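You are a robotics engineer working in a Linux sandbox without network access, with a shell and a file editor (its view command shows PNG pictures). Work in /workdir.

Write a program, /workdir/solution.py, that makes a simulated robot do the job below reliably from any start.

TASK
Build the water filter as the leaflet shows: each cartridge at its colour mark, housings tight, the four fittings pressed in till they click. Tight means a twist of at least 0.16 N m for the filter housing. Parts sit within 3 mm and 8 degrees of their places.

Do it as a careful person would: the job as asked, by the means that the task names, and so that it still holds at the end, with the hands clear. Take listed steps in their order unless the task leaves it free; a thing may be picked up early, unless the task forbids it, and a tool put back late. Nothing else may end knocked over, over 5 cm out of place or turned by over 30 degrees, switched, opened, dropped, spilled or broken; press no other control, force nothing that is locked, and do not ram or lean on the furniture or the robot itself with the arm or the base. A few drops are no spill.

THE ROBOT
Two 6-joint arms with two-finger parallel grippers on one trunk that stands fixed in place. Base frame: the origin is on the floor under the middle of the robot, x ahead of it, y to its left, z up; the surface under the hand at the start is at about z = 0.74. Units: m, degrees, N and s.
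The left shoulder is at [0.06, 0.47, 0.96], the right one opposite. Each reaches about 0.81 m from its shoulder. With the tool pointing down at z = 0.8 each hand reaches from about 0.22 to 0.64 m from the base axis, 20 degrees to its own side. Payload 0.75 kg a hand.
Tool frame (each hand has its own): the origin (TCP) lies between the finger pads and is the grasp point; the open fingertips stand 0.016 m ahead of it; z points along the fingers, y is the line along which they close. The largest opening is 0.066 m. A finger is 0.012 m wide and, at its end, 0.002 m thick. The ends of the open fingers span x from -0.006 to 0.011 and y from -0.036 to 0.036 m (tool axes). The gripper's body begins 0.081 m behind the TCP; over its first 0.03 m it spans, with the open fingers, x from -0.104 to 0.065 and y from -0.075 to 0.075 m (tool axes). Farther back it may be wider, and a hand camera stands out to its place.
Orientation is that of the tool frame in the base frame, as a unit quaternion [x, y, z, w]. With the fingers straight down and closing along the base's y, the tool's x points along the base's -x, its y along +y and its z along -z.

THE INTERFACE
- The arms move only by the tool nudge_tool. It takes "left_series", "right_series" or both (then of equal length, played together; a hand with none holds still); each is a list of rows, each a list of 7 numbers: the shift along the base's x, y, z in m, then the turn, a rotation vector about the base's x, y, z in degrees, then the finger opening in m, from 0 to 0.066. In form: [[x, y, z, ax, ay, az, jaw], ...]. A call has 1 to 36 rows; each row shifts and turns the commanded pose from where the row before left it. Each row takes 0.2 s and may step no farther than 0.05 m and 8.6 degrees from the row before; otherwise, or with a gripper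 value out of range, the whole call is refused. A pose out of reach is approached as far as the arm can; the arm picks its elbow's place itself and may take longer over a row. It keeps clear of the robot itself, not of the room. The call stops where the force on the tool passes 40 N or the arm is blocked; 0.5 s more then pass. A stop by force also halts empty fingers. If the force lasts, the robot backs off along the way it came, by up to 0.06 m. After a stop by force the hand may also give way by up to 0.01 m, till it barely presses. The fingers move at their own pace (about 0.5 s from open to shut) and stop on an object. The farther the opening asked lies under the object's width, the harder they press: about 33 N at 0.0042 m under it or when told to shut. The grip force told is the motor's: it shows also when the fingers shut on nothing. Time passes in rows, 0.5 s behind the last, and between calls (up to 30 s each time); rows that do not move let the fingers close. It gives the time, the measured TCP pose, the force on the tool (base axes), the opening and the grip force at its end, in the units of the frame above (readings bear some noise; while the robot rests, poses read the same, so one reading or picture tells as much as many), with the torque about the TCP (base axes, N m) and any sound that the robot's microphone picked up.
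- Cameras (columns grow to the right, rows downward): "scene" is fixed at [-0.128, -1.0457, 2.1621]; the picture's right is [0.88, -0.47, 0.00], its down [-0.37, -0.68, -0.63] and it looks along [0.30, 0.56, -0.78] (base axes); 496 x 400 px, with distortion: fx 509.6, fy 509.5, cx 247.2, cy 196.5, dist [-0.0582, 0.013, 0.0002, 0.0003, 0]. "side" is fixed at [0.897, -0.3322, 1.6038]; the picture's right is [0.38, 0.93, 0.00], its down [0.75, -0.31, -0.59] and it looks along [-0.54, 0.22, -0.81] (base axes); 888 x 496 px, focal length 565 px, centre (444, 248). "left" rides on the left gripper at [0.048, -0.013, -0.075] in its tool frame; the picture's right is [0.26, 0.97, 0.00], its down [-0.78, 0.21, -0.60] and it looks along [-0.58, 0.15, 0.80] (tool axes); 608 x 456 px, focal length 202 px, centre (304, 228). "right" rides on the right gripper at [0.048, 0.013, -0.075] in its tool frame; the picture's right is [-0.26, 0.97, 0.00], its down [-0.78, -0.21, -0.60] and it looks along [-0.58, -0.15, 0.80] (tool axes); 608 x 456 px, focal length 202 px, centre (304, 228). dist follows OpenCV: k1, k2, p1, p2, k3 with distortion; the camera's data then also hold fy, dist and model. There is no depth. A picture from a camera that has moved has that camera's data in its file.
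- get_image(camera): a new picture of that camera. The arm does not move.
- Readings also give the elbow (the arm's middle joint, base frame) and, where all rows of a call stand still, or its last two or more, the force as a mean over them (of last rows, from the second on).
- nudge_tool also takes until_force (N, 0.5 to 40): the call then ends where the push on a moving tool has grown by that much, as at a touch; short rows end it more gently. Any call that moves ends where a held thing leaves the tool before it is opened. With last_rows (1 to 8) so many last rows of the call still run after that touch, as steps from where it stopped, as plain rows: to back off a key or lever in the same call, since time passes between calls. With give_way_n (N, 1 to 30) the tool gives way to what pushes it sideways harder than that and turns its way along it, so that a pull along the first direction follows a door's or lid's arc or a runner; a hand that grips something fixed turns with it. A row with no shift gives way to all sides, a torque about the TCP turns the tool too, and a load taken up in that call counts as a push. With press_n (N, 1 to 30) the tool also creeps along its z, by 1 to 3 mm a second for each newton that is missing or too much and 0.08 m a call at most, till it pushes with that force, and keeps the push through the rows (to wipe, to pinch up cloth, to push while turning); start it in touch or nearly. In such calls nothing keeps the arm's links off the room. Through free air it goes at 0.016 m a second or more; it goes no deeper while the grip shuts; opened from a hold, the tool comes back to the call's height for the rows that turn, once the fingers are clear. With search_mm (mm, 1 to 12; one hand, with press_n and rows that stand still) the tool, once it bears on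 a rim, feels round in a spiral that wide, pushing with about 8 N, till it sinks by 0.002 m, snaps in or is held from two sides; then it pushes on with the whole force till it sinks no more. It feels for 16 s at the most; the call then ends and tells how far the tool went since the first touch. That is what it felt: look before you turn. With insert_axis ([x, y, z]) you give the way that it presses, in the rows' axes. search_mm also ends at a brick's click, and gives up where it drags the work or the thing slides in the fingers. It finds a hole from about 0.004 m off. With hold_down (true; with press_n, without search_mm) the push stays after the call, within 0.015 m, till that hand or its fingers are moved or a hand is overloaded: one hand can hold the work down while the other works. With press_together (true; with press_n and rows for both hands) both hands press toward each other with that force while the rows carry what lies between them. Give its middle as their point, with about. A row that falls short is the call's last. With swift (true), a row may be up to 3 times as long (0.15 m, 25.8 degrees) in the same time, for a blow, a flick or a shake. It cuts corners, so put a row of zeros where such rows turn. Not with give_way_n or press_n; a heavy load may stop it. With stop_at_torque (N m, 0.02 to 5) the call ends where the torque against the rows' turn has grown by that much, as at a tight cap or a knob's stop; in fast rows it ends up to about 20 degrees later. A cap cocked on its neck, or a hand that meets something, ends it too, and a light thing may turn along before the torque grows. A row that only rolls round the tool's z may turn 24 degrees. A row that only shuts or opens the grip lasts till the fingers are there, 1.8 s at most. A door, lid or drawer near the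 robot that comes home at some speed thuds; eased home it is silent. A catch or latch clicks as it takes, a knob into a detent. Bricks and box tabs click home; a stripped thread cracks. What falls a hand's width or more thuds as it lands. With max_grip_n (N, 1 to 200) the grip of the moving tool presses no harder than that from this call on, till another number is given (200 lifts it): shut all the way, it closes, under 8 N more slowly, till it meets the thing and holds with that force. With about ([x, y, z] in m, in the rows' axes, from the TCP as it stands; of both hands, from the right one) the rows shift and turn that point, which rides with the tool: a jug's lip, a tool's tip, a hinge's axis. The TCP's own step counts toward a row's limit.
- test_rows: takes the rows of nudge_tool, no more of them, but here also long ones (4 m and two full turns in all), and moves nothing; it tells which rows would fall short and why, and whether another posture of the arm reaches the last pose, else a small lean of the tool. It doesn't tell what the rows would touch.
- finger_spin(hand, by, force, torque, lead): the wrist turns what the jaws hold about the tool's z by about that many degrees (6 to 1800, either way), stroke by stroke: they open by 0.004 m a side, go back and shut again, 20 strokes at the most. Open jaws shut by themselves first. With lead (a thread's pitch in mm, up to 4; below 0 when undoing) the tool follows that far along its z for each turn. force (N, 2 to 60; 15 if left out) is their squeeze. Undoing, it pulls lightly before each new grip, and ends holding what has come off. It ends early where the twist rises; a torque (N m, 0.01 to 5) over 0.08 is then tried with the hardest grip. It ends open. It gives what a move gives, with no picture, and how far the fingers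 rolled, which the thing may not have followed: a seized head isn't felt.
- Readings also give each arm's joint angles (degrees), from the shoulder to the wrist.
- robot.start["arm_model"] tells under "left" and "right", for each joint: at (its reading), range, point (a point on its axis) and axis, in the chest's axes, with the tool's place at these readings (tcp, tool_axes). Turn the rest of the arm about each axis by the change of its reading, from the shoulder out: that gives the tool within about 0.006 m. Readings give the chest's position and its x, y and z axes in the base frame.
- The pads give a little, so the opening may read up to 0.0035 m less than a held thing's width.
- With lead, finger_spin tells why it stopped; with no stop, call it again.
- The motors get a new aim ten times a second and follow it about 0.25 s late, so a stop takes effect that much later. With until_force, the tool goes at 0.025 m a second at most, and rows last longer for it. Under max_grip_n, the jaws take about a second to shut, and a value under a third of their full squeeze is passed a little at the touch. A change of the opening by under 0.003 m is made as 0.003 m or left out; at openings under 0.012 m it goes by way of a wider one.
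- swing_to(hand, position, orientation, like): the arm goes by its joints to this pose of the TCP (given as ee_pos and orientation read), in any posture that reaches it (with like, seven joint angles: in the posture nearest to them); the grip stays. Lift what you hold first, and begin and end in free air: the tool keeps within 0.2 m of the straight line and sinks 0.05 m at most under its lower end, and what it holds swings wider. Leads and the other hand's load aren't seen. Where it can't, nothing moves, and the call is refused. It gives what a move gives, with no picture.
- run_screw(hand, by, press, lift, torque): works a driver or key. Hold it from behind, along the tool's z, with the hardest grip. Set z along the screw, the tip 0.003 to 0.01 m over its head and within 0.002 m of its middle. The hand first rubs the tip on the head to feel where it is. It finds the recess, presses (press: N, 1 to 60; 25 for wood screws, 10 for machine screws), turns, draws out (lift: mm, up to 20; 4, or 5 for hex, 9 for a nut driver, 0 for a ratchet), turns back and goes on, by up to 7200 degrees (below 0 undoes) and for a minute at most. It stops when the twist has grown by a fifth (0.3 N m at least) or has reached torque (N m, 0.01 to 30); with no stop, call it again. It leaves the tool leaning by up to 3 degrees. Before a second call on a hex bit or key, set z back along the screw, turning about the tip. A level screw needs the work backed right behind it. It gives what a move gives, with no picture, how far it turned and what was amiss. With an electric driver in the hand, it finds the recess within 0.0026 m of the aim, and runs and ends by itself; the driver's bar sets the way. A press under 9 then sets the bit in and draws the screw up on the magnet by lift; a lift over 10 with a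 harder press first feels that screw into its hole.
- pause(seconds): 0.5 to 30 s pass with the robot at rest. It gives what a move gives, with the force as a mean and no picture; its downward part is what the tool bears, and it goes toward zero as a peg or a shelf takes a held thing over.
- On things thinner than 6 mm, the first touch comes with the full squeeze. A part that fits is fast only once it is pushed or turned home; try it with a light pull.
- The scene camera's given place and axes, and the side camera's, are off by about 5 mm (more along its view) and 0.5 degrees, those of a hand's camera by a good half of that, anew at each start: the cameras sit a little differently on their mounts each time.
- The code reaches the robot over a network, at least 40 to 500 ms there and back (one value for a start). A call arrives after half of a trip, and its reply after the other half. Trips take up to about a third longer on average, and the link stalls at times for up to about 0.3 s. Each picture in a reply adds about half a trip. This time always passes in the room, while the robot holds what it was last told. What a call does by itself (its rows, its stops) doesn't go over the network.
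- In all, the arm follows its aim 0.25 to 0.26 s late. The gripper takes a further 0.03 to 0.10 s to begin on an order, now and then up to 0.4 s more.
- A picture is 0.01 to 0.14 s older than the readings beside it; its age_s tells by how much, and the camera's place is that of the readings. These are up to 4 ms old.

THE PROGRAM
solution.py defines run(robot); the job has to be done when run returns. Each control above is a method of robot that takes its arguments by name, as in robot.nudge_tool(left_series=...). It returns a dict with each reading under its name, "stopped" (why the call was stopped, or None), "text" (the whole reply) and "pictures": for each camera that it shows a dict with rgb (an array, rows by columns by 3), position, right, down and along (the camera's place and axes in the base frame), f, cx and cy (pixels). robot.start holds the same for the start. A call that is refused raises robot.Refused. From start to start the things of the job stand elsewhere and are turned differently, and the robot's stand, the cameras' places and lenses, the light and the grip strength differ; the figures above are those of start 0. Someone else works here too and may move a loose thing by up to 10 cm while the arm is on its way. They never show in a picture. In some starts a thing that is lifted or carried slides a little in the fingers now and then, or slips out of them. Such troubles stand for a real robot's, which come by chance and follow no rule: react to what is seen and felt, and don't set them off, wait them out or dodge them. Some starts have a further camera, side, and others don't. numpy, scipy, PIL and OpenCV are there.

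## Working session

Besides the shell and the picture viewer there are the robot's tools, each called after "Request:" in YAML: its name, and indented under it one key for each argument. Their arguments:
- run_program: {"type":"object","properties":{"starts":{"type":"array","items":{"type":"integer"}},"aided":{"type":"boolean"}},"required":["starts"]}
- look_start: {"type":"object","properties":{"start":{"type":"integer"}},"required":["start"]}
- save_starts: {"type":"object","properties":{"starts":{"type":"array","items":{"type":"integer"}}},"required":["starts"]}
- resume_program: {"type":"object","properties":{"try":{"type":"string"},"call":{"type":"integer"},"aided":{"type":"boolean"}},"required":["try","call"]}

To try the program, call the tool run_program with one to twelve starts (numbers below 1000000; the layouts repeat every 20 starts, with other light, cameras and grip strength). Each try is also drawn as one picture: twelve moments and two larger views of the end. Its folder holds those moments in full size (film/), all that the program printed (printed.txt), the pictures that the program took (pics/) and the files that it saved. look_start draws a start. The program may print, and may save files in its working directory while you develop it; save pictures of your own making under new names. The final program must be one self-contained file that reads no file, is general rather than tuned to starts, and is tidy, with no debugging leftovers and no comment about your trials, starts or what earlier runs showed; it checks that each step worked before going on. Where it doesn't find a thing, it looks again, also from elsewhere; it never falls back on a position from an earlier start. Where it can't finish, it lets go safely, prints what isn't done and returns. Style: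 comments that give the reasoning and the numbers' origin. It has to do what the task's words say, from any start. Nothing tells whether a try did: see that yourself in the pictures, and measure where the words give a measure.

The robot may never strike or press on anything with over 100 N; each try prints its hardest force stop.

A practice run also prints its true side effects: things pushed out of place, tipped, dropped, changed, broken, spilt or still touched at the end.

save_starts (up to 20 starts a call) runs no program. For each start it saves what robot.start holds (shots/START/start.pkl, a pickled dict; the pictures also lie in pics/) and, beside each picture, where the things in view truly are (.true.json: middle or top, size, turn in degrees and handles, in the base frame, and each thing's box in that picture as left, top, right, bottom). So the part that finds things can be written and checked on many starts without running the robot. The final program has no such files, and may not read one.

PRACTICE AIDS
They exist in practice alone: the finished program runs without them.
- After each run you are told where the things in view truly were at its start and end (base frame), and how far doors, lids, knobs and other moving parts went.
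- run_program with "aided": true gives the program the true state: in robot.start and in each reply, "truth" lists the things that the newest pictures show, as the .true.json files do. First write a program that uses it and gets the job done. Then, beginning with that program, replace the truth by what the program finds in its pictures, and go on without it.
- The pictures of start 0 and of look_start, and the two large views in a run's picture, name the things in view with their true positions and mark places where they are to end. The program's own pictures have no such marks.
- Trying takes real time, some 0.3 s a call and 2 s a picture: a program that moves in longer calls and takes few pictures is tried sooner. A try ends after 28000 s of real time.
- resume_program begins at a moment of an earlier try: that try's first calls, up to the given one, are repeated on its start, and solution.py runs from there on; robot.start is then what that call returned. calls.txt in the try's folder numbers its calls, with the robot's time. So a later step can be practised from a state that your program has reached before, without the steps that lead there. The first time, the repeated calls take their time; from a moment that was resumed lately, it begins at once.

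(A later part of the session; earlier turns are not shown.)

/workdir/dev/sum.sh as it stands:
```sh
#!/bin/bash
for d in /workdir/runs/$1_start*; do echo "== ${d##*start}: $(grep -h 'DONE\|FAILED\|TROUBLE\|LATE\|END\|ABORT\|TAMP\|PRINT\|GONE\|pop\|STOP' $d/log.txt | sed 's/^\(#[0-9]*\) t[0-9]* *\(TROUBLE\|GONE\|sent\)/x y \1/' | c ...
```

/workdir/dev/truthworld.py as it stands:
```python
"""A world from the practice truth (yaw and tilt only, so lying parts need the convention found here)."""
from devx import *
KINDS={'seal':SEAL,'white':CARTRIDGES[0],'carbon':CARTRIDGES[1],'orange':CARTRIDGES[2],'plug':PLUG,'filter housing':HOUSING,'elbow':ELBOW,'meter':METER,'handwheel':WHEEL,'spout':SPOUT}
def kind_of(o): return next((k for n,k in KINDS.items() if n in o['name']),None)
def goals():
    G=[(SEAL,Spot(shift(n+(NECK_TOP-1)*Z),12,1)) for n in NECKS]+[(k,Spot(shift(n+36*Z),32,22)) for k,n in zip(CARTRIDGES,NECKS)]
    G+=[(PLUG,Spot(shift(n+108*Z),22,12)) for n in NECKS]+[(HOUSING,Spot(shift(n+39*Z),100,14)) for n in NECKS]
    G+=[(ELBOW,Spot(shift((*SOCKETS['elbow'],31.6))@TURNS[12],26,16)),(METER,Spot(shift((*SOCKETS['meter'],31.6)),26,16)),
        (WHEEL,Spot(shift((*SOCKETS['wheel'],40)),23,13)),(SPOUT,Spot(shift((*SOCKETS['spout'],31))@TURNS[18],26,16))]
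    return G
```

Request:
run_program:
  starts: [122,123,127,129,131,133,134,135,136,137,138,139]

```text
start 122: the program ran to its end; ended at 1449 s after 484 calls; force stops 0; side effects: none; picture: runs/035_start122/film.png
truly, at the start (base frame, m): housing seal middle [0.321, 0.148, 0.765], turned -90.0 degrees; white sediment cartridge middle [0.44, 0.374, 0.793], turned -171.0 degrees; blue end plug middle [0.363, 0.207, 0.763], turned 105.0 degrees; housing seal middle [0.321, 0.06, 0.765], turned -90.0 degrees; black carbon cartridge middle [0.41, 0.538, 0.758], turned 0.0 degrees; blue end plug middle [0.636, 0.415, 0.752], turned -7.0 degrees; housing seal middle [0.321, -0.028, 0.765], turned -90.0 degrees; orange scale cartridge middle [0.408, 0.275, 0.793], turned -90.0 degrees; blue end plug middle [0.308, 0.346, 0.762], turned 22.0 degrees; filter housing middle [0.511, 0.285, 0.8], turned -90.0 degrees; filter housing middle [0.511, 0.385, 0.8], turned -90.0 degrees; filter housing middle [0.535, -0.163, 0.779], turned 48.0 degrees; chrome spout middle [0.511, -0.28, 0.822], turned -90.0 degrees; black handwheel middle [0.425, -0.249, 0.761], turned -24.0 degrees; inlet elbow middle [0.38, -0.034, 0.759], turned -171.0 degrees; flow meter middle [0.363, -0.088, 0.769], turned -8.0 degrees
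truly, at the end (base frame, m): housing seal middle [0.509, 0.088, 0.787], turned 89.0 degrees; white sediment cartridge middle [0.509, 0.175, 0.829], turned 163.0 degrees; blue end plug middle [0.509, 0.088, 0.871], turned 1.0 degrees; housing seal middle [0.508, 0.175, 0.787], turned 93.0 degrees; black carbon cartridge middle [0.509, 0.088, 0.829], turned -164.0 degrees; blue end plug middle [0.509, 0.001, 0.871], turned -78.0 degrees; housing seal middle [0.51, 0.001, 0.787], turned -39.0 degrees; orange scale cartridge middle [0.509, 0.001, 0.829], turned -10.0 degrees; blue end plug middle [0.508, 0.175, 0.871], turned -78.0 degrees; filter housing middle [0.509, 0.088, 0.84], turned -129.0 degrees; filter housing middle [0.509, 0.175, 0.84], turned -138.0 degrees; filter housing middle [0.51, 0.001, 0.84], turned -133.0 degrees; chrome spout middle [0.524, -0.102, 0.856], turned -91.0 degrees; black handwheel middle [0.462, -0.072, 0.801], turned 114.0 degrees; inlet elbow middle [0.441, 0.132, 0.804], turned -90.0 degrees; flow meter middle [0.45, 0.044, 0.801], turned -92.0 degrees
The filter is built.

start 123: the program ran to its end; ended at 1974 s after 673 calls; force stops 0; side effects: filter spout is still touched; picture: runs/035_start123/film.png
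truly, at the start (base frame, m): housing seal middle [0.421, -0.002, 0.765], turned -90.0 degrees; white sediment cartridge middle [0.507, 0.183, 0.793], turned -52.0 degrees; blue end plug middle [0.445, 0.161, 0.763], turned 156.0 degrees; housing seal middle [0.421, -0.09, 0.765], turned -90.0 degrees; black carbon cartridge middle [0.528, 0.276, 0.793], turned 28.0 degrees; blue end plug middle [0.496, 0.043, 0.763], turned -154.0 degrees; housing seal middle [0.421, -0.178, 0.765], turned -90.0 degrees; orange scale cartridge middle [0.389, 0.122, 0.793], turned 115.0 degrees; blue end plug middle [0.399, 0.216, 0.763], turned 118.0 degrees; filter housing middle [0.611, 0.135, 0.8], turned -90.0 degrees; filter housing middle [0.613, 0.231, 0.779], turned 36.0 degrees; filter housing middle [0.722, -0.319, 0.768], turned 28.0 degrees; chrome spout middle [0.611, -0.43, 0.822], turned -90.0 degrees; black handwheel middle [0.559, -0.392, 0.761], turned -35.0 degrees; inlet elbow middle [0.504, -0.073, 0.759], turned -157.0 degrees; flow meter middle [0.482, -0.14, 0.769], turned -9.0 degrees
truly, at the end (base frame, m): housing seal middle [0.61, 0.022, 0.787], turned -123.0 degrees; white sediment cartridge middle [0.611, 0.022, 0.829], turned -18.0 degrees; blue end plug middle [0.607, -0.152, 0.871], turned 141.0 degrees; housing seal middle [0.606, -0.151, 0.787], turned -113.0 degrees; black carbon cartridge middle [0.609, -0.064, 0.829], turned -32.0 degrees; blue end plug middle [0.608, -0.064, 0.871], turned 180.0 degrees; housing seal middle [0.608, -0.064, 0.787], turned -67.0 degrees; orange scale cartridge middle [0.607, -0.151, 0.829], turned 80.0 degrees; blue end plug middle [0.611, 0.023, 0.871], turned 25.0 degrees; filter housing middle [0.607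, -0.151, 0.84], turned -68.0 degrees; filter housing middle [0.611, 0.023, 0.84], turned 157.0 degrees; filter housing middle [0.609, -0.064, 0.84], turned -7.0 degrees; chrome spout middle [0.608, -0.249, 0.872], turned -114.0 degrees; black handwheel middle [0.554, -0.393, 0.761], turned -35.0 degrees; inlet elbow middle [0.541, -0.019, 0.804], turned -90.0 degrees; flow meter middle [0.548, -0.107, 0.801], turned -90.0 degrees

start 127: the program ran to its end; ended at 1318 s after 489 calls; force stops 0; side effects: none; picture: runs/035_start127/film.png
truly, at the start (base frame, m): housing seal middle [0.321, 0.198, 0.765], turned -90.0 degrees; white sediment cartridge middle [0.408, 0.399, 0.793], turned -90.0 degrees; blue end plug middle [0.583, 0.327, 0.752], turned 172.0 degrees; housing seal middle [0.321, 0.11, 0.765], turned -90.0 degrees; black carbon cartridge middle [0.304, 0.468, 0.793], turned 36.0 degrees; blue end plug middle [0.348, 0.391, 0.763], turned -52.0 degrees; housing seal middle [0.321, 0.022, 0.765], turned -90.0 degrees; orange scale cartridge middle [0.408, 0.325, 0.793], turned -90.0 degrees; blue end plug middle [0.645, 0.385, 0.752], turned -83.0 degrees; filter housing middle [0.511, 0.335, 0.8], turned -90.0 degrees; filter housing middle [0.511, 0.435, 0.8], turned -90.0 degrees; filter housing middle [0.472, -0.124, 0.779], turned 38.0 degrees; chrome spout middle [0.511, -0.23, 0.822], turned -90.0 degrees; black handwheel middle [0.348, -0.269, 0.761], turned 15.0 degrees; inlet elbow middle [0.546, -0.193, 0.759], turned 1.0 degrees; flow meter middle [0.374, -0.215, 0.769], turned 96.0 degrees
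truly, at the end (base frame, m): housing seal middle [0.51, 0.138, 0.787], turned -151.0 degrees; white sediment cartridge middle [0.51, 0.225, 0.829], turned -72.0 degrees; blue end plug middle [0.51, 0.225, 0.871], turned 116.0 degrees; housing seal middle [0.51, 0.225, 0.787], turned 108.0 degrees; black carbon cartridge middle [0.51, 0.138, 0.829], turned -14.0 degrees; blue end plug middle [0.51, 0.138, 0.871], turned -109.0 degrees; housing seal middle [0.51, 0.051, 0.787], turned 23.0 degrees; orange scale cartridge middle [0.51, 0.051, 0.829], turned -85.0 degrees; blue end plug middle [0.51, 0.051, 0.871], turned 16.0 degrees; filter housing middle [0.51, 0.138, 0.84], turned -144.0 degrees; filter housing middle [0.51, 0.225, 0.84], turned -129.0 degrees; filter housing middle [0.51, 0.051, 0.84], turned 158.0 degrees; chrome spout middle [0.523, -0.052, 0.856], turned -92.0 degrees; black handwheel middle [0.462, -0.022, 0.801], turned 141.0 degrees; inlet elbow middle [0.441, 0.182, 0.804], turned -92.0 degrees; flow meter middle [0.45, 0.094, 0.801], turned -91.0 degrees
The filter is built.

start 129: the program ran to its end; ended at 1895 s after 658 calls; force stops 0; side effects: none; picture: runs/035_start129/film.png
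truly, at the start (base frame, m): housing seal middle [0.421, 0.148, 0.765], turned -90.0 degrees; white sediment cartridge middle [0.508, 0.349, 0.793], turned -90.0 degrees; blue end plug middle [0.641, 0.349, 0.763], turned -93.0 degrees; housing seal middle [0.421, 0.06, 0.765], turned -90.0 degrees; black carbon cartridge middle [0.488, 0.457, 0.793], turned 22.0 degrees; blue end plug middle [0.419, 0.34, 0.763], turned 66.0 degrees; housing seal middle [0.421, -0.028, 0.765], turned -90.0 degrees; orange scale cartridge middle [0.527, 0.294, 0.793], turned 105.0 degrees; blue end plug middle [0.394, 0.392, 0.763], turned -20.0 degrees; filter housing middle [0.611, 0.285, 0.8], turned -90.0 degrees; filter housing middle [0.579, 0.421, 0.779], turned 76.0 degrees; filter housing middle [0.562, -0.257, 0.779], turned 0.0 degrees; chrome spout middle [0.611, -0.28, 0.822], turned -90.0 degrees; black handwheel middle [0.664, -0.186, 0.761], turned -142.0 degrees; inlet elbow middle [0.5, 0.148, 0.759], turned -67.0 degrees; flow meter middle [0.58, -0.188, 0.769], turned 80.0 degrees
truly, at the end (base frame, m): housing seal middle [0.606, 0.093, 0.787], turned -99.0 degrees; white sediment cartridge middle [0.604, 0.18, 0.829], turned -77.0 degrees; blue end plug middle [0.608, 0.007, 0.871], turned 50.0 degrees; housing seal middle [0.604, 0.18, 0.787], turned -89.0 degrees; black carbon cartridge middle [0.606, 0.093, 0.829], turned 52.0 degrees; blue end plug middle [0.606, 0.094, 0.871], turned 132.0 degrees; housing seal middle [0.608, 0.007, 0.787], turned -105.0 degrees; orange scale cartridge middle [0.608, 0.007, 0.829], turned 172.0 degrees; blue end plug middle [0.605, 0.18, 0.871], turned -165.0 degrees; filter housing middle [0.606, 0.093, 0.84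], turned -80.0 degrees; filter housing middle [0.604, 0.18, 0.84], turned 163.0 degrees; filter housing middle [0.607, 0.006, 0.84], turned -167.0 degrees; chrome spout middle [0.62, -0.097, 0.856], turned -95.0 degrees; black handwheel middle [0.663, -0.185, 0.761], turned -141.0 degrees; inlet elbow middle [0.536, 0.136, 0.804], turned -90.0 degrees; flow meter middle [0.547, 0.048, 0.801], turned -88.0 degrees

start 131: the program ran to its end; ended at 955 s after 360 calls; force stops 0; side effects: none; picture: runs/035_start131/film.png
truly, at the start (base frame, m): housing seal middle [0.421, 0.048, 0.765], turned -90.0 degrees; white sediment cartridge middle [0.547, 0.268, 0.793], turned 172.0 degrees; blue end plug middle [0.499, 0.075, 0.763], turned 106.0 degrees; housing seal middle [0.421, -0.04, 0.765], turned -90.0 degrees; black carbon cartridge middle [0.526, 0.368, 0.793], turned -79.0 degrees; blue end plug middle [0.504, 0.185, 0.763], turned 175.0 degrees; housing seal middle [0.421, -0.128, 0.765], turned -90.0 degrees; orange scale cartridge middle [0.443, 0.124, 0.793], turned -133.0 degrees; blue end plug middle [0.549, 0.185, 0.763], turned 90.0 degrees; filter housing middle [0.64, 0.205, 0.779], turned 31.0 degrees; filter housing middle [0.611, 0.285, 0.8], turned -90.0 degrees; filter housing middle [0.666, -0.31, 0.777], turned -144.0 degrees; chrome spout middle [0.611, -0.38, 0.822], turned -90.0 degrees; black handwheel middle [0.513, -0.305, 0.761], turned -105.0 degrees; inlet elbow middle [0.414, -0.363, 0.759], turned 90.0 degrees; flow meter middle [0.383, -0.191, 0.769], turned -129.0 degrees
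truly, at the end (base frame, m): housing seal middle [0.573, 0.064, 0.787], turned -129.0 degrees; white sediment cartridge middle [0.573, 0.063, 0.829], turned 129.0 degrees; blue end plug middle [0.573, 0.063, 0.871], turned 101.0 degrees; housing seal middle [0.585, -0.11, 0.787], turned -39.0 degrees; black carbon cartridge middle [0.579, -0.023, 0.829], turned -93.0 degrees; blue end plug middle [0.579, -0.023, 0.871], turned 147.0 degrees; housing seal middle [0.579, -0.023, 0.787], turned -33.0 degrees; orange scale cartridge middle [0.586, -0.11, 0.829], turned -177.0 degrees; blue end plug middle [0.725, -0.06, 0.752], turned -18.0 degrees; filter housing middle [0.599, 0.197, 0.779], turned 34.0 degrees; filter housing middle [0.562, 0.274, 0.8], turned -87.0 degrees; filter housing middle [0.657, -0.317, 0.777], turned -140.0 degrees; chrome spout middle [0.607, -0.39, 0.822], turned -86.0 degrees; black handwheel middle [0.504, -0.322, 0.761], turned -101.0 degrees; inlet elbow middle [0.409, -0.387, 0.759], turned 94.0 degrees; flow meter middle [0.366, -0.218, 0.769], turned -125.0 degrees
Stopped: no room to bring the plug to its place.
Not done: plug, housing, housing, housing, handwheel, elbow, meter, spout

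start 133: the program ran to its end; ended at 1298 s after 505 calls; force stops 0; side effects: none; picture: runs/035_start133/film.png
truly, at the start (base frame, m): housing seal middle [0.371, 0.198, 0.765], turned -90.0 degrees; white sediment cartridge middle [0.427, 0.408, 0.793], turned -99.0 degrees; blue end plug middle [0.432, 0.274, 0.763], turned 102.0 degrees; housing seal middle [0.371, 0.11, 0.765], turned -90.0 degrees; black carbon cartridge middle [0.348, 0.487, 0.793], turned 11.0 degrees; blue end plug middle [0.677, 0.4, 0.752], turned 171.0 degrees; housing seal middle [0.371, 0.022, 0.765], turned -90.0 degrees; orange scale cartridge middle [0.382, 0.328, 0.793], turned -100.0 degrees; blue end plug middle [0.363, 0.406, 0.763], turned 75.0 degrees; filter housing middle [0.552, 0.343, 0.779], turned -20.0 degrees; filter housing middle [0.561, 0.435, 0.8], turned -90.0 degrees; filter housing middle [0.561, -0.115, 0.8], turned -90.0 degrees; chrome spout middle [0.561, -0.23, 0.822], turned -90.0 degrees; black handwheel middle [0.35, -0.069, 0.761], turned 9.0 degrees; inlet elbow middle [0.503, -0.268, 0.759], turned -90.0 degrees; flow meter middle [0.476, -0.18, 0.769], turned 179.0 degrees
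truly, at the end (base frame, m): housing seal middle [0.56, 0.136, 0.787], turned -133.0 degrees; white sediment cartridge middle [0.56, 0.223, 0.829], turned -125.0 degrees; blue end plug middle [0.56, 0.137, 0.871], turned 112.0 degrees; housing seal middle [0.56, 0.223, 0.787], turned 135.0 degrees; black carbon cartridge middle [0.56, 0.137, 0.829], turned 29.0 degrees; blue end plug middle [0.56, 0.05, 0.871], turned -127.0 degrees; housing seal middle [0.561, 0.049, 0.787], turned 23.0 degrees; orange scale cartridge middle [0.56, 0.05, 0.829], turned -16.0 degrees; blue end plug middle [0.56, 0.223, 0.871], turned -23.0 degrees; filter housing middle [0.56, 0.224, 0.84], turned 136.0 degrees; filter housing middle [0.56, 0.137, 0.84], turned -82.0 degrees; filter housing middle [0.56, 0.05, 0.84], turned -39.0 degrees; chrome spout middle [0.572, -0.054, 0.856], turned -93.0 degrees; black handwheel middle [0.512, -0.023, 0.801], turned -146.0 degrees; inlet elbow middle [0.492, 0.181, 0.804], turned -91.0 degrees; flow meter middle [0.5, 0.093, 0.801], turned -90.0 degrees
The filter is built.

start 134: the program ran to its end; ended at 1423 s after 603 calls; force stops 0; side effects: none; picture: runs/035_start134/film.png
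truly, at the start (base frame, m): housing seal middle [0.371, 0.098, 0.765], turned -90.0 degrees; white sediment cartridge middle [0.442, 0.298, 0.793], turned 163.0 degrees; blue end plug middle [0.411, 0.208, 0.763], turned -81.0 degrees; housing seal middle [0.371, 0.01, 0.765], turned -90.0 degrees; black carbon cartridge middle [0.492, 0.489, 0.758], turned 1.0 degrees; blue end plug middle [0.455, 0.353, 0.763], turned -175.0 degrees; housing seal middle [0.371, -0.078, 0.765], turned -90.0 degrees; orange scale cartridge middle [0.458, 0.225, 0.793], turned -90.0 degrees; blue end plug middle [0.542, 0.324, 0.763], turned -116.0 degrees; filter housing middle [0.523, 0.228, 0.779], turned 177.0 degrees; filter housing middle [0.644, 0.287, 0.774], turned 51.0 degrees; filter housing middle [0.575, -0.237, 0.779], turned -77.0 degrees; chrome spout middle [0.561, -0.33, 0.822], turned -90.0 degrees; black handwheel middle [0.432, -0.006, 0.761], turned -103.0 degrees; inlet elbow middle [0.495, -0.298, 0.759], turned 179.0 degrees; flow meter middle [0.346, -0.264, 0.769], turned 12.0 degrees
truly, at the end (base frame, m): housing seal middle [0.558, 0.043, 0.787], turned -148.0 degrees; white sediment cartridge middle [0.557, 0.129, 0.829], turned -164.0 degrees; blue end plug middle [0.56, -0.045, 0.871], turned -130.0 degrees; housing seal middle [0.557, 0.129, 0.787], turned 62.0 degrees; black carbon cartridge middle [0.559, 0.042, 0.829], turned -12.0 degrees; blue end plug middle [0.557, 0.129, 0.871], turned -71.0 degrees; housing seal middle [0.56, -0.044, 0.787], turned -136.0 degrees; orange scale cartridge middle [0.56, -0.045, 0.829], turned -54.0 degrees; blue end plug middle [0.559, 0.042, 0.871], turned -95.0 degrees; filter housing middle [0.558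, 0.042, 0.84], turned 176.0 degrees; filter housing middle [0.557, 0.129, 0.84], turned -56.0 degrees; filter housing middle [0.56, -0.045, 0.84], turned -150.0 degrees; chrome spout middle [0.575, -0.148, 0.856], turned -89.0 degrees; black handwheel middle [0.513, -0.118, 0.801], turned -138.0 degrees; inlet elbow middle [0.489, 0.085, 0.804], turned -89.0 degrees; flow meter middle [0.499, -0.003, 0.801], turned -92.0 degrees
The filter is built.

start 135: the program ran to its end; ended at 1353 s after 510 calls; force stops 0; side effects: none; picture: runs/035_start135/film.png
truly, at the start (base frame, m): housing seal middle [0.371, 0.198, 0.765], turned -90.0 degrees; white sediment cartridge middle [0.428, 0.419, 0.793], turned -1.0 degrees; blue end plug middle [0.392, 0.33, 0.763], turned 9.0 degrees; housing seal middle [0.371, 0.11, 0.765], turned -90.0 degrees; black carbon cartridge middle [0.439, 0.51, 0.793], turned 51.0 degrees; blue end plug middle [0.308, 0.346, 0.753], turned -93.0 degrees; housing seal middle [0.371, 0.022, 0.765], turned -90.0 degrees; orange scale cartridge middle [0.458, 0.325, 0.793], turned -90.0 degrees; blue end plug middle [0.343, 0.414, 0.763], turned -164.0 degrees; filter housing middle [0.628, 0.354, 0.776], turned 35.0 degrees; filter housing middle [0.592, 0.453, 0.778], turned 20.0 degrees; filter housing middle [0.476, -0.133, 0.779], turned 71.0 degrees; chrome spout middle [0.561, -0.23, 0.822], turned -90.0 degrees; black handwheel middle [0.434, -0.214, 0.761], turned 162.0 degrees; inlet elbow middle [0.509, -0.251, 0.759], turned -177.0 degrees; flow meter middle [0.609, -0.218, 0.769], turned -42.0 degrees
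truly, at the end (base frame, m): housing seal middle [0.559, 0.139, 0.787], turned -118.0 degrees; white sediment cartridge middle [0.559, 0.226, 0.829], turned -13.0 degrees; blue end plug middle [0.558, 0.226, 0.871], turned 78.0 degrees; housing seal middle [0.559, 0.226, 0.787], turned 136.0 degrees; black carbon cartridge middle [0.559, 0.139, 0.829], turned 34.0 degrees; blue end plug middle [0.559, 0.053, 0.871], turned 84.0 degrees; housing seal middle [0.559, 0.053, 0.787], turned -73.0 degrees; orange scale cartridge middle [0.559, 0.053, 0.829], turned -31.0 degrees; blue end plug middle [0.558, 0.14, 0.871], turned 24.0 degrees; filter housing middle [0.559, 0.052, 0.84], turned 131.0 degrees; filter housing middle [0.559, 0.139, 0.84], turned 173.0 degrees; filter housing middle [0.559, 0.226, 0.84], turned -147.0 degrees; chrome spout middle [0.573, -0.051, 0.856], turned -90.0 degrees; black handwheel middle [0.511, -0.021, 0.801], turned 72.0 degrees; inlet elbow middle [0.49, 0.183, 0.804], turned -90.0 degrees; flow meter middle [0.499, 0.095, 0.801], turned -101.0 degrees
The filter is built.

start 136: the program ran to its end; ended at 1605 s after 587 calls; force stops 0; side effects: none; picture: runs/035_start136/film.png
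truly, at the start (base frame, m): housing seal middle [0.371, 0.148, 0.765], turned -90.0 degrees; white sediment cartridge middle [0.476, 0.332, 0.793], turned -179.0 degrees; blue end plug middle [0.43, 0.188, 0.763], turned -31.0 degrees; housing seal middle [0.371, 0.06, 0.765], turned -90.0 degrees; black carbon cartridge middle [0.402, 0.467, 0.793], turned -108.0 degrees; blue end plug middle [0.636, 0.297, 0.751], turned -167.0 degrees; housing seal middle [0.371, -0.028, 0.765], turned -90.0 degrees; orange scale cartridge middle [0.39, 0.286, 0.793], turned 170.0 degrees; blue end plug middle [0.385, 0.368, 0.763], turned -146.0 degrees; filter housing middle [0.561, 0.285, 0.8], turned -90.0 degrees; filter housing middle [0.537, 0.392, 0.779], turned -37.0 degrees; filter housing middle [0.526, -0.224, 0.779], turned -13.0 degrees; chrome spout middle [0.561, -0.28, 0.822], turned -90.0 degrees; black handwheel middle [0.444, 0.048, 0.761], turned -33.0 degrees; inlet elbow middle [0.376, -0.227, 0.759], turned 11.0 degrees; flow meter middle [0.683, -0.211, 0.758], turned -171.0 degrees
truly, at the end (base frame, m): housing seal middle [0.557, 0.088, 0.787], turned -135.0 degrees; white sediment cartridge middle [0.557, 0.175, 0.829], turned 139.0 degrees; blue end plug middle [0.556, 0.088, 0.871], turned -19.0 degrees; housing seal middle [0.557, 0.001, 0.787], turned -105.0 degrees; black carbon cartridge middle [0.557, 0.088, 0.829], turned -119.0 degrees; blue end plug middle [0.556, 0.001, 0.871], turned -155.0 degrees; housing seal middle [0.558, 0.175, 0.787], turned -54.0 degrees; orange scale cartridge middle [0.556, 0.001, 0.829], turned 113.0 degrees; blue end plug middle [0.557, 0.175, 0.871], turned 109.0 degrees; filter housing middle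 [0.557, 0.088, 0.84], turned -97.0 degrees; filter housing middle [0.557, 0.175, 0.84], turned 58.0 degrees; filter housing middle [0.557, 0.001, 0.84], turned -104.0 degrees; chrome spout middle [0.571, -0.103, 0.856], turned -90.0 degrees; black handwheel middle [0.508, -0.072, 0.801], turned -65.0 degrees; inlet elbow middle [0.489, 0.132, 0.804], turned -89.0 degrees; flow meter middle [0.497, 0.044, 0.801], turned -88.0 degrees
The filter is built.

start 137: the program ran to its end; ended at 2003 s after 740 calls; force stops 0; side effects: none; picture: runs/035_start137/film.png
truly, at the start (base frame, m): housing seal middle [0.421, 0.198, 0.765], turned -90.0 degrees; white sediment cartridge middle [0.502, 0.384, 0.793], turned 144.0 degrees; blue end plug middle [0.359, 0.361, 0.753], turned -87.0 degrees; housing seal middle [0.421, 0.11, 0.765], turned -90.0 degrees; black carbon cartridge middle [0.453, 0.592, 0.758], turned 3.0 degrees; blue end plug middle [0.387, 0.258, 0.763], turned 102.0 degrees; housing seal middle [0.421, 0.022, 0.765], turned -90.0 degrees; orange scale cartridge middle [0.475, 0.283, 0.793], turned 139.0 degrees; blue end plug middle [0.508, 0.444, 0.763], turned 114.0 degrees; filter housing middle [0.611, 0.335, 0.8], turned -90.0 degrees; filter housing middle [0.588, 0.429, 0.779], turned -40.0 degrees; filter housing middle [0.529, -0.152, 0.779], turned 43.0 degrees; chrome spout middle [0.611, -0.23, 0.822], turned -90.0 degrees; black handwheel middle [0.501, -0.262, 0.761], turned -94.0 degrees; inlet elbow middle [0.675, -0.2, 0.755], turned 18.0 degrees; flow meter middle [0.679, -0.157, 0.758], turned 84.0 degrees
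truly, at the end (base frame, m): housing seal middle [0.608, 0.138, 0.787], turned -117.0 degrees; white sediment cartridge middle [0.609, 0.225, 0.829], turned 138.0 degrees; blue end plug middle [0.607, 0.051, 0.871], turned 61.0 degrees; housing seal middle [0.609, 0.224, 0.787], turned -87.0 degrees; black carbon cartridge middle [0.608, 0.138, 0.829], turned -107.0 degrees; blue end plug middle [0.608, 0.138, 0.871], turned -92.0 degrees; housing seal middle [0.607, 0.051, 0.787], turned -112.0 degrees; orange scale cartridge middle [0.607, 0.051, 0.829], turned 88.0 degrees; blue end plug middle [0.609, 0.225, 0.871], turned 74.0 degrees; filter housing middle [0.608, 0.138, 0.84], turned -99.0 degrees; filter housing middle [0.609, 0.225, 0.84], turned 103.0 degrees; filter housing middle [0.607, 0.051, 0.84], turned 173.0 degrees; chrome spout middle [0.627, -0.225, 0.822], turned -60.0 degrees; black handwheel middle [0.499, -0.261, 0.761], turned -94.0 degrees; inlet elbow middle [0.54, 0.183, 0.804], turned -93.0 degrees; flow meter middle [0.547, 0.095, 0.801], turned -102.0 degrees

start 138: the program ran to its end; ended at 1816 s after 641 calls; force stops 0; side effects: none; picture: runs/035_start138/film.png
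truly, at the start (base frame, m): housing seal middle [0.421, 0.048, 0.765], turned -90.0 degrees; white sediment cartridge middle [0.508, 0.249, 0.793], turned -90.0 degrees; blue end plug middle [0.444, 0.257, 0.763], turned -35.0 degrees; housing seal middle [0.421, -0.04, 0.765], turned -90.0 degrees; black carbon cartridge middle [0.433, 0.355, 0.793], turned 164.0 degrees; blue end plug middle [0.652, 0.295, 0.763], turned -29.0 degrees; housing seal middle [0.421, -0.128, 0.765], turned -90.0 degrees; orange scale cartridge middle [0.49, 0.164, 0.793], turned 169.0 degrees; blue end plug middle [0.391, 0.215, 0.763], turned -122.0 degrees; filter housing middle [0.645, 0.182, 0.778], turned 63.0 degrees; filter housing middle [0.593, 0.289, 0.779], turned 34.0 degrees; filter housing middle [0.607, -0.269, 0.779], turned 15.0 degrees; chrome spout middle [0.611, -0.38, 0.822], turned -90.0 degrees; black handwheel middle [0.507, -0.408, 0.761], turned 33.0 degrees; inlet elbow middle [0.492, 0.051, 0.759], turned 137.0 degrees; flow meter middle [0.667, -0.342, 0.769], turned -164.0 degrees
truly, at the end (base frame, m): housing seal middle [0.601, 0.079, 0.787], turned -88.0 degrees; white sediment cartridge middle [0.601, 0.079, 0.829], turned -47.0 degrees; blue end plug middle [0.604, -0.008, 0.871], turned -4.0 degrees; housing seal middle [0.608, -0.094, 0.787], turned -42.0 degrees; black carbon cartridge middle [0.604, -0.008, 0.829], turned -155.0 degrees; blue end plug middle [0.607, -0.095, 0.871], turned -130.0 degrees; housing seal middle [0.604, -0.008, 0.787], turned -125.0 degrees; orange scale cartridge middle [0.607, -0.095, 0.829], turned 115.0 degrees; blue end plug middle [0.601, 0.079, 0.871], turned -162.0 degrees; filter housing middle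 [0.6, 0.079, 0.84], turned 126.0 degrees; filter housing middle [0.604, -0.008, 0.84], turned 128.0 degrees; filter housing middle [0.607, -0.095, 0.84], turned 126.0 degrees; chrome spout middle [0.623, -0.198, 0.856], turned -93.0 degrees; black handwheel middle [0.562, -0.17, 0.801], turned -97.0 degrees; inlet elbow middle [0.534, 0.034, 0.804], turned -89.0 degrees; flow meter middle [0.546, -0.054, 0.801], turned -90.0 degrees
The filter is built.

start 139: the program ran to its end; ended at 1544 s after 590 calls; force stops 0; side effects: none; picture: runs/035_start139/film.png
truly, at the start (base frame, m): housing seal middle [0.421, 0.048, 0.765], turned -90.0 degrees; white sediment cartridge middle [0.5, 0.26, 0.793], turned -10.0 degrees; blue end plug middle [0.385, 0.173, 0.763], turned 0.0 degrees; housing seal middle [0.421, -0.04, 0.765], turned -90.0 degrees; black carbon cartridge middle [0.406, 0.369, 0.793], turned -15.0 degrees; blue end plug middle [0.442, 0.192, 0.763], turned 33.0 degrees; housing seal middle [0.421, -0.128, 0.765], turned -90.0 degrees; orange scale cartridge middle [0.531, 0.202, 0.793], turned -11.0 degrees; blue end plug middle [0.394, 0.266, 0.763], turned -111.0 degrees; filter housing middle [0.646, 0.217, 0.778], turned 67.0 degrees; filter housing middle [0.611, 0.285, 0.8], turned -90.0 degrees; filter housing middle [0.611, -0.265, 0.8], turned -90.0 degrees; chrome spout middle [0.611, -0.38, 0.822], turned -90.0 degrees; black handwheel middle [0.487, -0.132, 0.761], turned -6.0 degrees; inlet elbow middle [0.451, -0.369, 0.759], turned -172.0 degrees; flow meter middle [0.522, -0.315, 0.769], turned 113.0 degrees
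truly, at the end (base frame, m): housing seal middle [0.604, 0.076, 0.787], turned -88.0 degrees; white sediment cartridge middle [0.604, 0.076, 0.829], turned 43.0 degrees; blue end plug middle [0.604, 0.076, 0.871], turned -44.0 degrees; housing seal middle [0.606, -0.098, 0.787], turned -105.0 degrees; black carbon cartridge middle [0.605, -0.011, 0.829], turned 23.0 degrees; blue end plug middle [0.606, -0.098, 0.871], turned 30.0 degrees; housing seal middle [0.605, -0.011, 0.787], turned -52.0 degrees; orange scale cartridge middle [0.606, -0.098, 0.829], turned -67.0 degrees; blue end plug middle [0.605, -0.011, 0.871], turned 155.0 degrees; filter housing middle [0.606, -0.098, 0.84], turned -146.0 degrees; filter housing middle [0.604, 0.076, 0.84], turned -72.0 degrees; filter housing middle [0.605, -0.011, 0.84], turned -63.0 degrees; chrome spout middle [0.622, -0.201, 0.856], turned -89.0 degrees; black handwheel middle [0.559, -0.172, 0.801], turned -7.0 degrees; inlet elbow middle [0.536, 0.032, 0.804], turned -90.0 degrees; flow meter middle [0.546, -0.056, 0.801], turned -88.0 degrees
The filter is built.
```

```bash
cd /workdir; cp solution.py bak/solution_035.py; dev/sum.sh 035; grep -h "END cpu" runs/035_start*/log.txt | awk '{print $2,$7}' | tr '\n' ';'
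```

```text
== 122: sea0:89 sea1:42 T sea2:94 bla3:41 whi4:34 ora5:40 plu6:35 plu7:31 plu8:94 hou9:170 hou10:175 hou11:225 elb12:115 met13:43 spo14:68 han15:48 PRINT The filter is built. END cpu 111 wall 5572 
== 123: sea0:44 sea1:50 T sea2:93 bla3:70 whi4:55 ora5:46 #220 plug B[24.0 250.9 12.1] t0 y155 plu6:50 plu7:41 plu8:93 hou9:215 hou10:294 hou11:204 elb12:105 met13:31 LATE END cpu 346 wall 7002 
== 127: sea0:64 sea1:53 T T sea2:114 bla3:34 whi4:34 ora5:35 plu6:29 plu7:27 plu8:72 hou9:166 hou10:153 hou11:184 elb12:98 met13:50 spo14:72 han15:36 PRINT The filter is built. END cpu 116 wall 5014 
== 129: sea0:84 sea1:58 T sea2:113 bla3:45 whi4:37 ora5:44 plu6:40 plu7:36 plu8:75 hou9:213 hou10:195 hou11:401 elb12:248 met13:127 spo14:75 LATE END cpu 123 wall 7001 
== 131: #51 meter B[-38.2 -151.6 18.6] t0 y-38 sea0:91 sea1:55 sea2:61 bla3:43 whi4:46 ora5:41 plu6:40 plu7:34 #237 plug does not come with the hand #254 plug does not come with the hand #271 plug does not come with the hand #289 plug does not come with the hand #306 plug does not come with the hand #323 plug does not come with the hand #356 plug does not sit right #359 no room to grasp plug #359 no room to bring plug to its place PRINT Stopped: no room to bring plug to its place. PRINT Not done: plug, housing, housing, housing, handwheel, elbow, met END cpu 105 wall 3217 
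== 133: T sea0:94 T sea1:73 sea2:53 bla3:36 whi4:27 ora5:33 plu6:27 plu7:28 plu8:77 hou9:173 hou10:154 hou11:197 elb12:104 met13:37 spo14:56 han15:38 PRINT The filter is built. END cpu 110 wall 5105 
== 134: sea0:69 sea1:44 sea2:37 bla3:43 whi4:28 ora5:34 plu6:32 plu7:25 plu8:36 hou9:197 #378 housing does not go in hou10:361 hou11:203 elb12:96 met13:38 spo14:65 han15:29 PRINT The filter is built. END cpu 94 wall 6077 
== 135: T sea0:100 sea1:45 sea2:51 bla3:31 whi4:31 ora5:32 plu6:30 plu7:25 plu8:31 hou9:164 hou10:202 hou11:237 elb12:106 met13:50 spo14:72 han15:54 PRINT The filter is built. END cpu 114 wall 5188 
== 136: T T sea0:153 sea1:52 sea2:46 bla3:38 whi4:44 ora5:36 #179 plug does not go in plu6:71 plu7:31 plu8:53 hou9:186 hou10:178 hou11:256 elb12:84 met13:158 spo14:95 han15:29 PRINT The filter is built. END cpu 118 wall 5891 
== 137: sea0:58 sea1:53 T T sea2:174 bla3:40 whi4:29 ora5:36 plu6:35 plu7:29 plu8:39 hou9:191 hou10:175 hou11:250 #454 no room to grasp elbow #454 no room to grasp meter #602 elbow does not come with the hand elb12:522 met13:72 LATE END cpu 184 wall 7010 
== 138: sea0:65 sea1:60 sea2:65 bla3:48 whi4:39 ora5:67 plu6:48 plu7:32 #235 plug does not come with the hand plu8:144 hou9:313 hou10:243 hou11:220 elb12:124 #549 no room to grasp meter met13:120 spo14:90 han15:38 PRINT The filter is built. END cpu 116 wall 6779 
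== 139: sea0:66 sea1:52 T sea2:87 bla3:44 whi4:44 ora5:56 plu6:57 plu7:31 plu8:61 hou9:281 hou10:193 hou11:238 elb12:95 met13:38 spo14:83 han15:27 PRINT The filter is built. END cpu 117 wall 5912 
t1449 5572;t1974 7002;t1318 5014;t1895 7001;t955 3217;t1298 5105;t1423 6077;t1353 5188;t1605 5891;t2002 7010;t1816 6779;t1544 5912;
```

```bash
cd /workdir; sed -n '/STEP plu8/,$p' runs/035_start131/log.txt | cut -c1-165 | head -70; echo; sed -n '/STEP plu8/,/DONE plu8/p' runs/035_start138/log.txt | cut -c1-165 | head -24
```

```text
#209 t553 STEP plu8 [128.0 224.8 12.1] tilt 0 wall 1817
#209 t553  route plug 17.0 left row 35 [([0, 190, 0], 0)] 
#211 t558   confirm True 0.77 moved [0.5 0.3 0.0] B[128.5 225.1 12.1] t0 y-3
#213 t563   hold w24.3 lean 15 B[129.4 226.4 12.1] t0 y-3
#215 t565   inhand 0.57/0.57/0.59 at [129.6 226.6 27.2] moved [0.6 -0.0 0.4] B[129.5 226.6 39.2] t0 y-3 w24.3
#215 t565  route plug 15.4 left row 12 [([0, 190, 0], 0)] 
#217 t568   inhand 0.55/0.56/0.59 at [-2.8 190.9 21.1] moved [-0.2 0.1 -0.1] B[-2.7 190.8 33.1] t1 y-32 w24.3
#220 t574   push 1.5 err [-0.3 0.3 -0.4 0.2 -0.1 -0.3] B[-0.3 190.4 15.0] t0 y-32 Fz2.0 
#221 t574   inhand 0.61/0.64/0.62 at [-0.2 190.6 3.3] moved [0.1 0.1 0.3] B[-0.2 190.5 15.3] t0 y-32 w24.3
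#222 t576   push 1 err [0.5 -0.3 2.3 -0.0 -0.1 -0.1] B[0.5 189.7 14.3] t0 y-32 Fz8.2 
#223 t580   let go
#223 t580  route plug 9.9 right row 32  
#226 t591   confirm True 0.75 moved [1.6 0.5 1.2] B[1.6 190.5 13.2] t2 y-32
#232 t602   hold w24.9 lean 62 B[1.1 190.9 13.2] t2 y-32
#237 t615   let go
#237 t615 TROUBLE the plug does not come with the hand
#237 t615  recover
#239 t617 STEP plu8 [-5.1 186.3 14.1] tilt 1 wall 2064
#242 t628   LOW share 0.44
#245 t639   LOW share 0.48
#245 t639    seek 2 q1.27 [-4.7 187.0 12.0] B[-4.7 187.0 12.0] t0 y-135
#245 t639   hunted plug q1.27 [-4.7 187.0 12.0] B[-4.7 187.0 12.0] t0 y-135
#245 t639  route plug 9.4 right row 32  
#247 t647   LOW share 0.38
#247 t647   confirm True 0.51 moved [1.2 0.9 0.6] B[-3.5 187.9 12.6] t1 y-135
#249 t651   hold w24.9 lean 60 B[-3.8 188.1 12.6] t1 y-135
#254 t664   let go
#254 t664 TROUBLE the plug does not come with the hand
#254 t664  recover
#256 t666 STEP plu8 [-10.4 183.5 13.4] tilt 2 wall 2246
#259 t677   LOW share 0.30
#262 t687   LOW share 0.46
#262 t687    seek 2 q1.31 [-11.9 182.6 13.4] B[-11.9 182.6 13.4] t2 y-133
#262 t687   hunted plug q1.31 [-11.9 182.6 13.4] B[-11.9 182.6 13.4] t2 y-133
#262 t687  route plug 9.0 right row 32  
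#264 t695   LOW share 0.34
#264 t695   confirm True 0.56 moved [0.5 -0.0 0.3] B[-11.4 182.6 13.8] t1 y-134
#266 t700   hold w24.9 lean 59 B[-11.8 183.0 13.8] t1 y-134
#271 t712   let go
#271 t712 TROUBLE the plug does not come with the hand
#271 t712  recover
#273 t714 STEP plu8 [-19.0 177.8 14.4] tilt 3 wall 2425
#276 t725   LOW share 0.07
#279 t736   LOW share 0.38
#279 t736    seek 2 q1.35 [-19.2 178.2 14.4] B[-19.2 178.2 14.4] t3 y-133
#279 t736   hunted plug q1.35 [-19.2 178.2 14.4] B[-19.2 178.2 14.4] t3 y-133
#279 t736  route plug 8.6 right row 32  
#281 t744   LOW share 0.29
#281 t744   confirm True 0.52 moved [-1.7 -1.4 -0.4] B[-20.9 176.8 14.0] t2 y-131
#284 t751   hold w24.9 lean 58 B[-20.9 176.8 14.0] t2 y-131
#289 t764   let go
#289 t764 TROUBLE the plug does not come with the hand
#289 t764  recover
#291 t766 STEP plu8 [-28.3 171.5 14.6] tilt 4 wall 2610
#294 t776   LOW share 0.05
#297 t787   LOW share 0.23
#297 t787    seek 2 q1.43 [-26.4 173.5 12.0] B[-26.4 173.5 12.0] t0 y-150
#297 t787   hunted plug q1.43 [-26.4 173.5 12.0] B[-26.4 173.5 12.0] t0 y-150
#297 t787  route plug 8.6 right row 32  
#299 t795   LOW share 0.36
#299 t795   confirm False 0.29 moved [0.0 0.0 0.0] B[-26.4 173.5 12.0] t0 y-150
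#301 t799   hold w24.9 lean 60 B[-26.7 173.9 12.0] t0 y-150
#306 t812   let go
#306 t812 TROUBLE the plug does not come with the hand
#306 t812  recover
#308 t814 STEP plu8 [-34.2 168.5 12.9] tilt 3 wall 2789
#311 t824   LOW share 0.04
#314 t835   LOW share 0.16
#314 t835    seek 2 q1.29 [-34.0 168.9 12.9] B[-34.0 168.9 12.9] t3 y-150
#314 t835   hunted plug q1.29 [-34.0 168.9 12.9] B[-34.0 168.9 12.9] t3 y-150

#198 t518 STEP plu8 [230.7 334.7 11.9] tilt 0 wall 1681
#198 t518  route plug 16.7 left row 35 [([0, 190, 0], 0)] 
#200 t524   confirm True 0.79 moved [-0.0 0.3 -0.1] B[230.7 335.0 11.8] t0 y-78
#206 t536   hold w25.1 lean 15 B[231.7 332.9 11.8] t0 y-78
#208 t538   LOW share 0.00
#208 t538   inhand 0.52/0.52/0.56 at [231.7 333.8 27.3] moved [0.3 0.6 0.7] B[231.9 333.9 39.3] t1 y-78 w25.1
#208 t538  route plug 14.7 left row 35 [([0, 190, 0], 0)] 
#210 t544   LOW share 0.45
#210 t544   inhand 0.49/0.49/0.51 at [-2.5 189.9 23.1] moved [-0.7 0.6 0.0] B[-2.5 189.9 35.1] t0 y108 w25.1
#215 t553   push 1.5 err [0.1 -0.3 5.2 -0.2 -0.1 -0.1] B[0.2 189.6 20.6] t0 y108 Fz9.2 
#217 t555   inhand 0.50/0.52/0.51 at [1.3 190.9 12.1] moved [0.3 -0.3 -0.1] B[1.3 190.9 24.1] t0 y109 w25.1
#219 t559   push 1.5 err [1.3 -0.2 3.2 -0.1 -0.3 -0.1] B[1.4 189.8 18.6] t0 y108 Fz9.2 
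#220 t559   LOW share 0.49
#220 t559   inhand 0.53/0.55/0.54 at [1.4 190.1 6.4] moved [-0.0 0.2 -0.1] B[1.4 190.0 18.4] t0 y108 w25.1
#221 t562   push 1 err [1.0 1.2 0.4 -0.0 -0.4 0.3] B[1.1 191.2 12.4] t0 y109 Fz2.3 
#222 t565   let go
#222 t565  route plug 9.2 right row 32  
#225 t577   confirm True 0.71 moved [1.7 0.7 0.5] B[1.7 190.7 12.5] t2 y109
#230 t588   hold w24.8 lean 61 B[1.0 191.3 12.6] t2 y109
#235 t601   let go
#235 t601 TROUBLE the plug does not come with the hand
#235 t601  recover
#237 t603 STEP plu8 [-6.9 186.8 13.6] tilt 2 wall 2018
#240 t614   LOW share 0.47
```

```bash
cd /workdir; for s in 135 137 122; do echo "-- $s"; sed -n '/STEP met13/,/DONE met13/p' runs/035_start$s/log.txt | cut -c1-165 | head -30; done
```

```text
-- 135
#437 t1170 STEP met13 [237.7 -328.0 18.1] tilt 0 wall 4605
#437 t1170  route meter 28.8 right row 770  
#441 t1187   confirm True 0.53 moved [0.5 -1.3 0.1] B[238.1 -329.3 18.2] t1 y59
#443 t1191   hold w30.5 lean 59 B[238.4 -329.3 18.2] t1 y59
#445 t1193   LOW share 0.31
#445 t1193   inhand 0.36/0.36/0.37 at [236.8 -329.6 25.5] moved [-0.2 0.4 -0.3] B[237.2 -329.3 43.6] t1 y59 w30.5
#445 t1193  route meter 0.9 right row 0  
#448 t1202   LOW share 0.50
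#448 t1202   inhand 0.31/0.32/0.33 at [126.1 -14.2 56.6] moved [0.6 -0.6 -0.6] B[125.8 -14.1 74.7] t1 y-0 w30.5
#453 t1210   push 1.5 err [0.9 -0.9 -3.2 -0.2 0.0 -0.6] B[128.0 -15.7 55.4] t0 y-1 Fz0.1 
#454 t1210   LOW share 0.49
#454 t1210   inhand 0.22/0.23/0.26 at [128.0 -15.8 37.4] moved [0.1 -0.0 0.1] B[128.0 -15.7 55.5] t0 y-1 w30.5
#455 t1213   push 5 err [1.8 -0.4 1.7 -0.1 -0.5 -0.1] B[128.6 -15.2 51.4] t0 y0 Fz10.1 
#456 t1214   push 12 err [1.2 -0.9 1.7 0.0 -0.3 0.0] B[128.0 -15.6 51.4] t0 y0 Fz10.8 
#457 t1216   sent r {'may_stop': True}  {'heard': 'snap'}
#457 t1216   push 18 err [1.5 -1.0 0.5 -0.0 -0.2 0.2] B[128.3 -15.7 50.2] t0 y0 Fz18.8 
#458 t1219   let go
#458 t1219 DONE met13 in 50
-- 137
#675 t1827 STEP met13 [71.8 -56.7 18.1] tilt 180 wall 6589
#675 t1827  route meter 18.2 left row 1198 [([40, 101, 16], 90)] 
#678 t1839   confirm True 0.43 moved [-0.8 -0.3 0.1] B[71.0 -57.0 18.1] t180 y-126
#680 t1843   hold w5.0 lean 45 B[70.4 -57.3 18.1] t180 y-126
#682 t1846   inhand 0.00/0.00/0.00 at [70.6 -56.9 62.3] moved [0.0 -0.0 -0.0] B[70.4 -56.9 44.2] t180 y-125 w5.0
#682 t1846  route meter 15.2 left row 669 [([40, 101, 16], 90)] 
#684 t1852   inhand 0.00/0.00/0.08 at [41.0 99.7 44.2] moved [0.1 0.0 0.0] B[46.9 116.8 44.2] t90 y161 w5.0
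#685 t1855   push 1 err [-0.1 -0.1 -0.1 -0.2 0.4 0.1] B[46.2 117.7 15.8] t90 y161 Fz2.0 
#686 t1858   let go
#686 t1858  route meter 2.8 left row 789  
#688 t1864   confirm True 0.39 moved [1.5 -3.4 -0.1] B[47.8 114.4 15.9] t91 y166
#691 t1870   hold w30.2 lean 31 B[48.3 114.3 15.9] t91 y166
#693 t1872   inhand 0.47/0.47/0.55 at [42.0 96.7 41.6] moved [0.3 -0.5 -0.4] B[46.4 114.2 41.1] t91 y167 w30.2
#693 t1872  route meter 1.3 left row 214  
#695 t1880   inhand 0.43/0.43/0.49 at [128.6 -13.5 56.4] moved [0.3 0.8 -1.0] B[128.5 -13.7 74.5] t1 y-0 w30.2
#700 t1889   push 1.5 err [0.4 -0.0 -0.9 0.1 0.0 0.2] B[127.5 -15.2 57.8] t0 y-0 Fz3.2 
#701 t1889   LOW share 0.49
#701 t1889   inhand 0.25/0.28/0.27 at [127.5 -15.1 39.7] moved [0.1 0.0 0.0] B[127.6 -15.1 57.8] t0 y-0 w30.2
#702 t1892   push 5 err [1.0 0.4 1.7 -0.0 -0.3 0.2] B[127.9 -14.9 51.4] t0 y-1 Fz10.1 
#703 t1893   push 12 err [0.7 0.2 1.1 -0.2 -0.1 0.1] B[127.5 -15.1 50.8] t0 y-1 Fz14.7 
#704 t1895   sent l {'may_stop': True}  {'heard': 'snap'}
#704 t1895   push 18 err [0.5 0.2 0.3 -0.2 -0.0 0.2] B[127.3 -15.1 50.0] t0 y-1 Fz18.3 
#705 t1899   let go
#705 t1899 DONE met13 in 72
-- 122
#424 t1282 STEP met13 [42.1 -148.6 18.3] tilt 0 wall 5043
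#424 t1282  route meter 1.7 right row 242  
#427 t1293   confirm True 0.60 moved [-0.0 1.1 0.2] B[42.1 -147.5 18.5] t0 y81
#430 t1300   hold w30.4 lean 29 B[40.8 -148.0 18.5] t0 y81
#432 t1302   inhand 0.50/0.50/0.52 at [40.7 -148.2 27.5] moved [0.3 -0.3 0.4] B[40.9 -148.5 45.5] t1 y82 w30.4
#432 t1302  route meter 0.5 right row 242  
#434 t1309   inhand 0.38/0.38/0.37 at [130.0 -15.8 59.9] moved [0.2 -0.0 -1.3] B[130.1 -15.9 77.9] t0 y1 w30.4
#437 t1315   push 1.5 err [0.8 0.3 -0.1 -0.0 0.0 0.1] B[129.4 -16.7 58.5] t0 y0 Fz2.5 
#438 t1315   inhand 0.34/0.35/0.33 at [129.1 -16.9 40.7] moved [-0.0 -0.3 0.2] B[129.4 -17.0 58.7] t1 y1 w30.4
#439 t1318   push 5 err [0.9 -0.1 1.4 0.2 -0.2 0.2] B[129.4 -16.9 51.1] t0 y0 Fz7.7 
#440 t1320   push 12 err [1.1 0.1 1.1 0.2 -0.1 -0.2] B[129.6 -16.7 50.8] t0 y-0 Fz15.2 
#441 t1322   sent r {'may_stop': True}  {'heard': 'snap'}
#441 t1322   push 18 err [1.4 -0.1 0.1 0.2 -0.0 -0.2] B[129.9 -16.9 49.8] t0 y-0 Fz19.0 
#442 t1326   let go
#442 t1326 DONE met13 in 43
```

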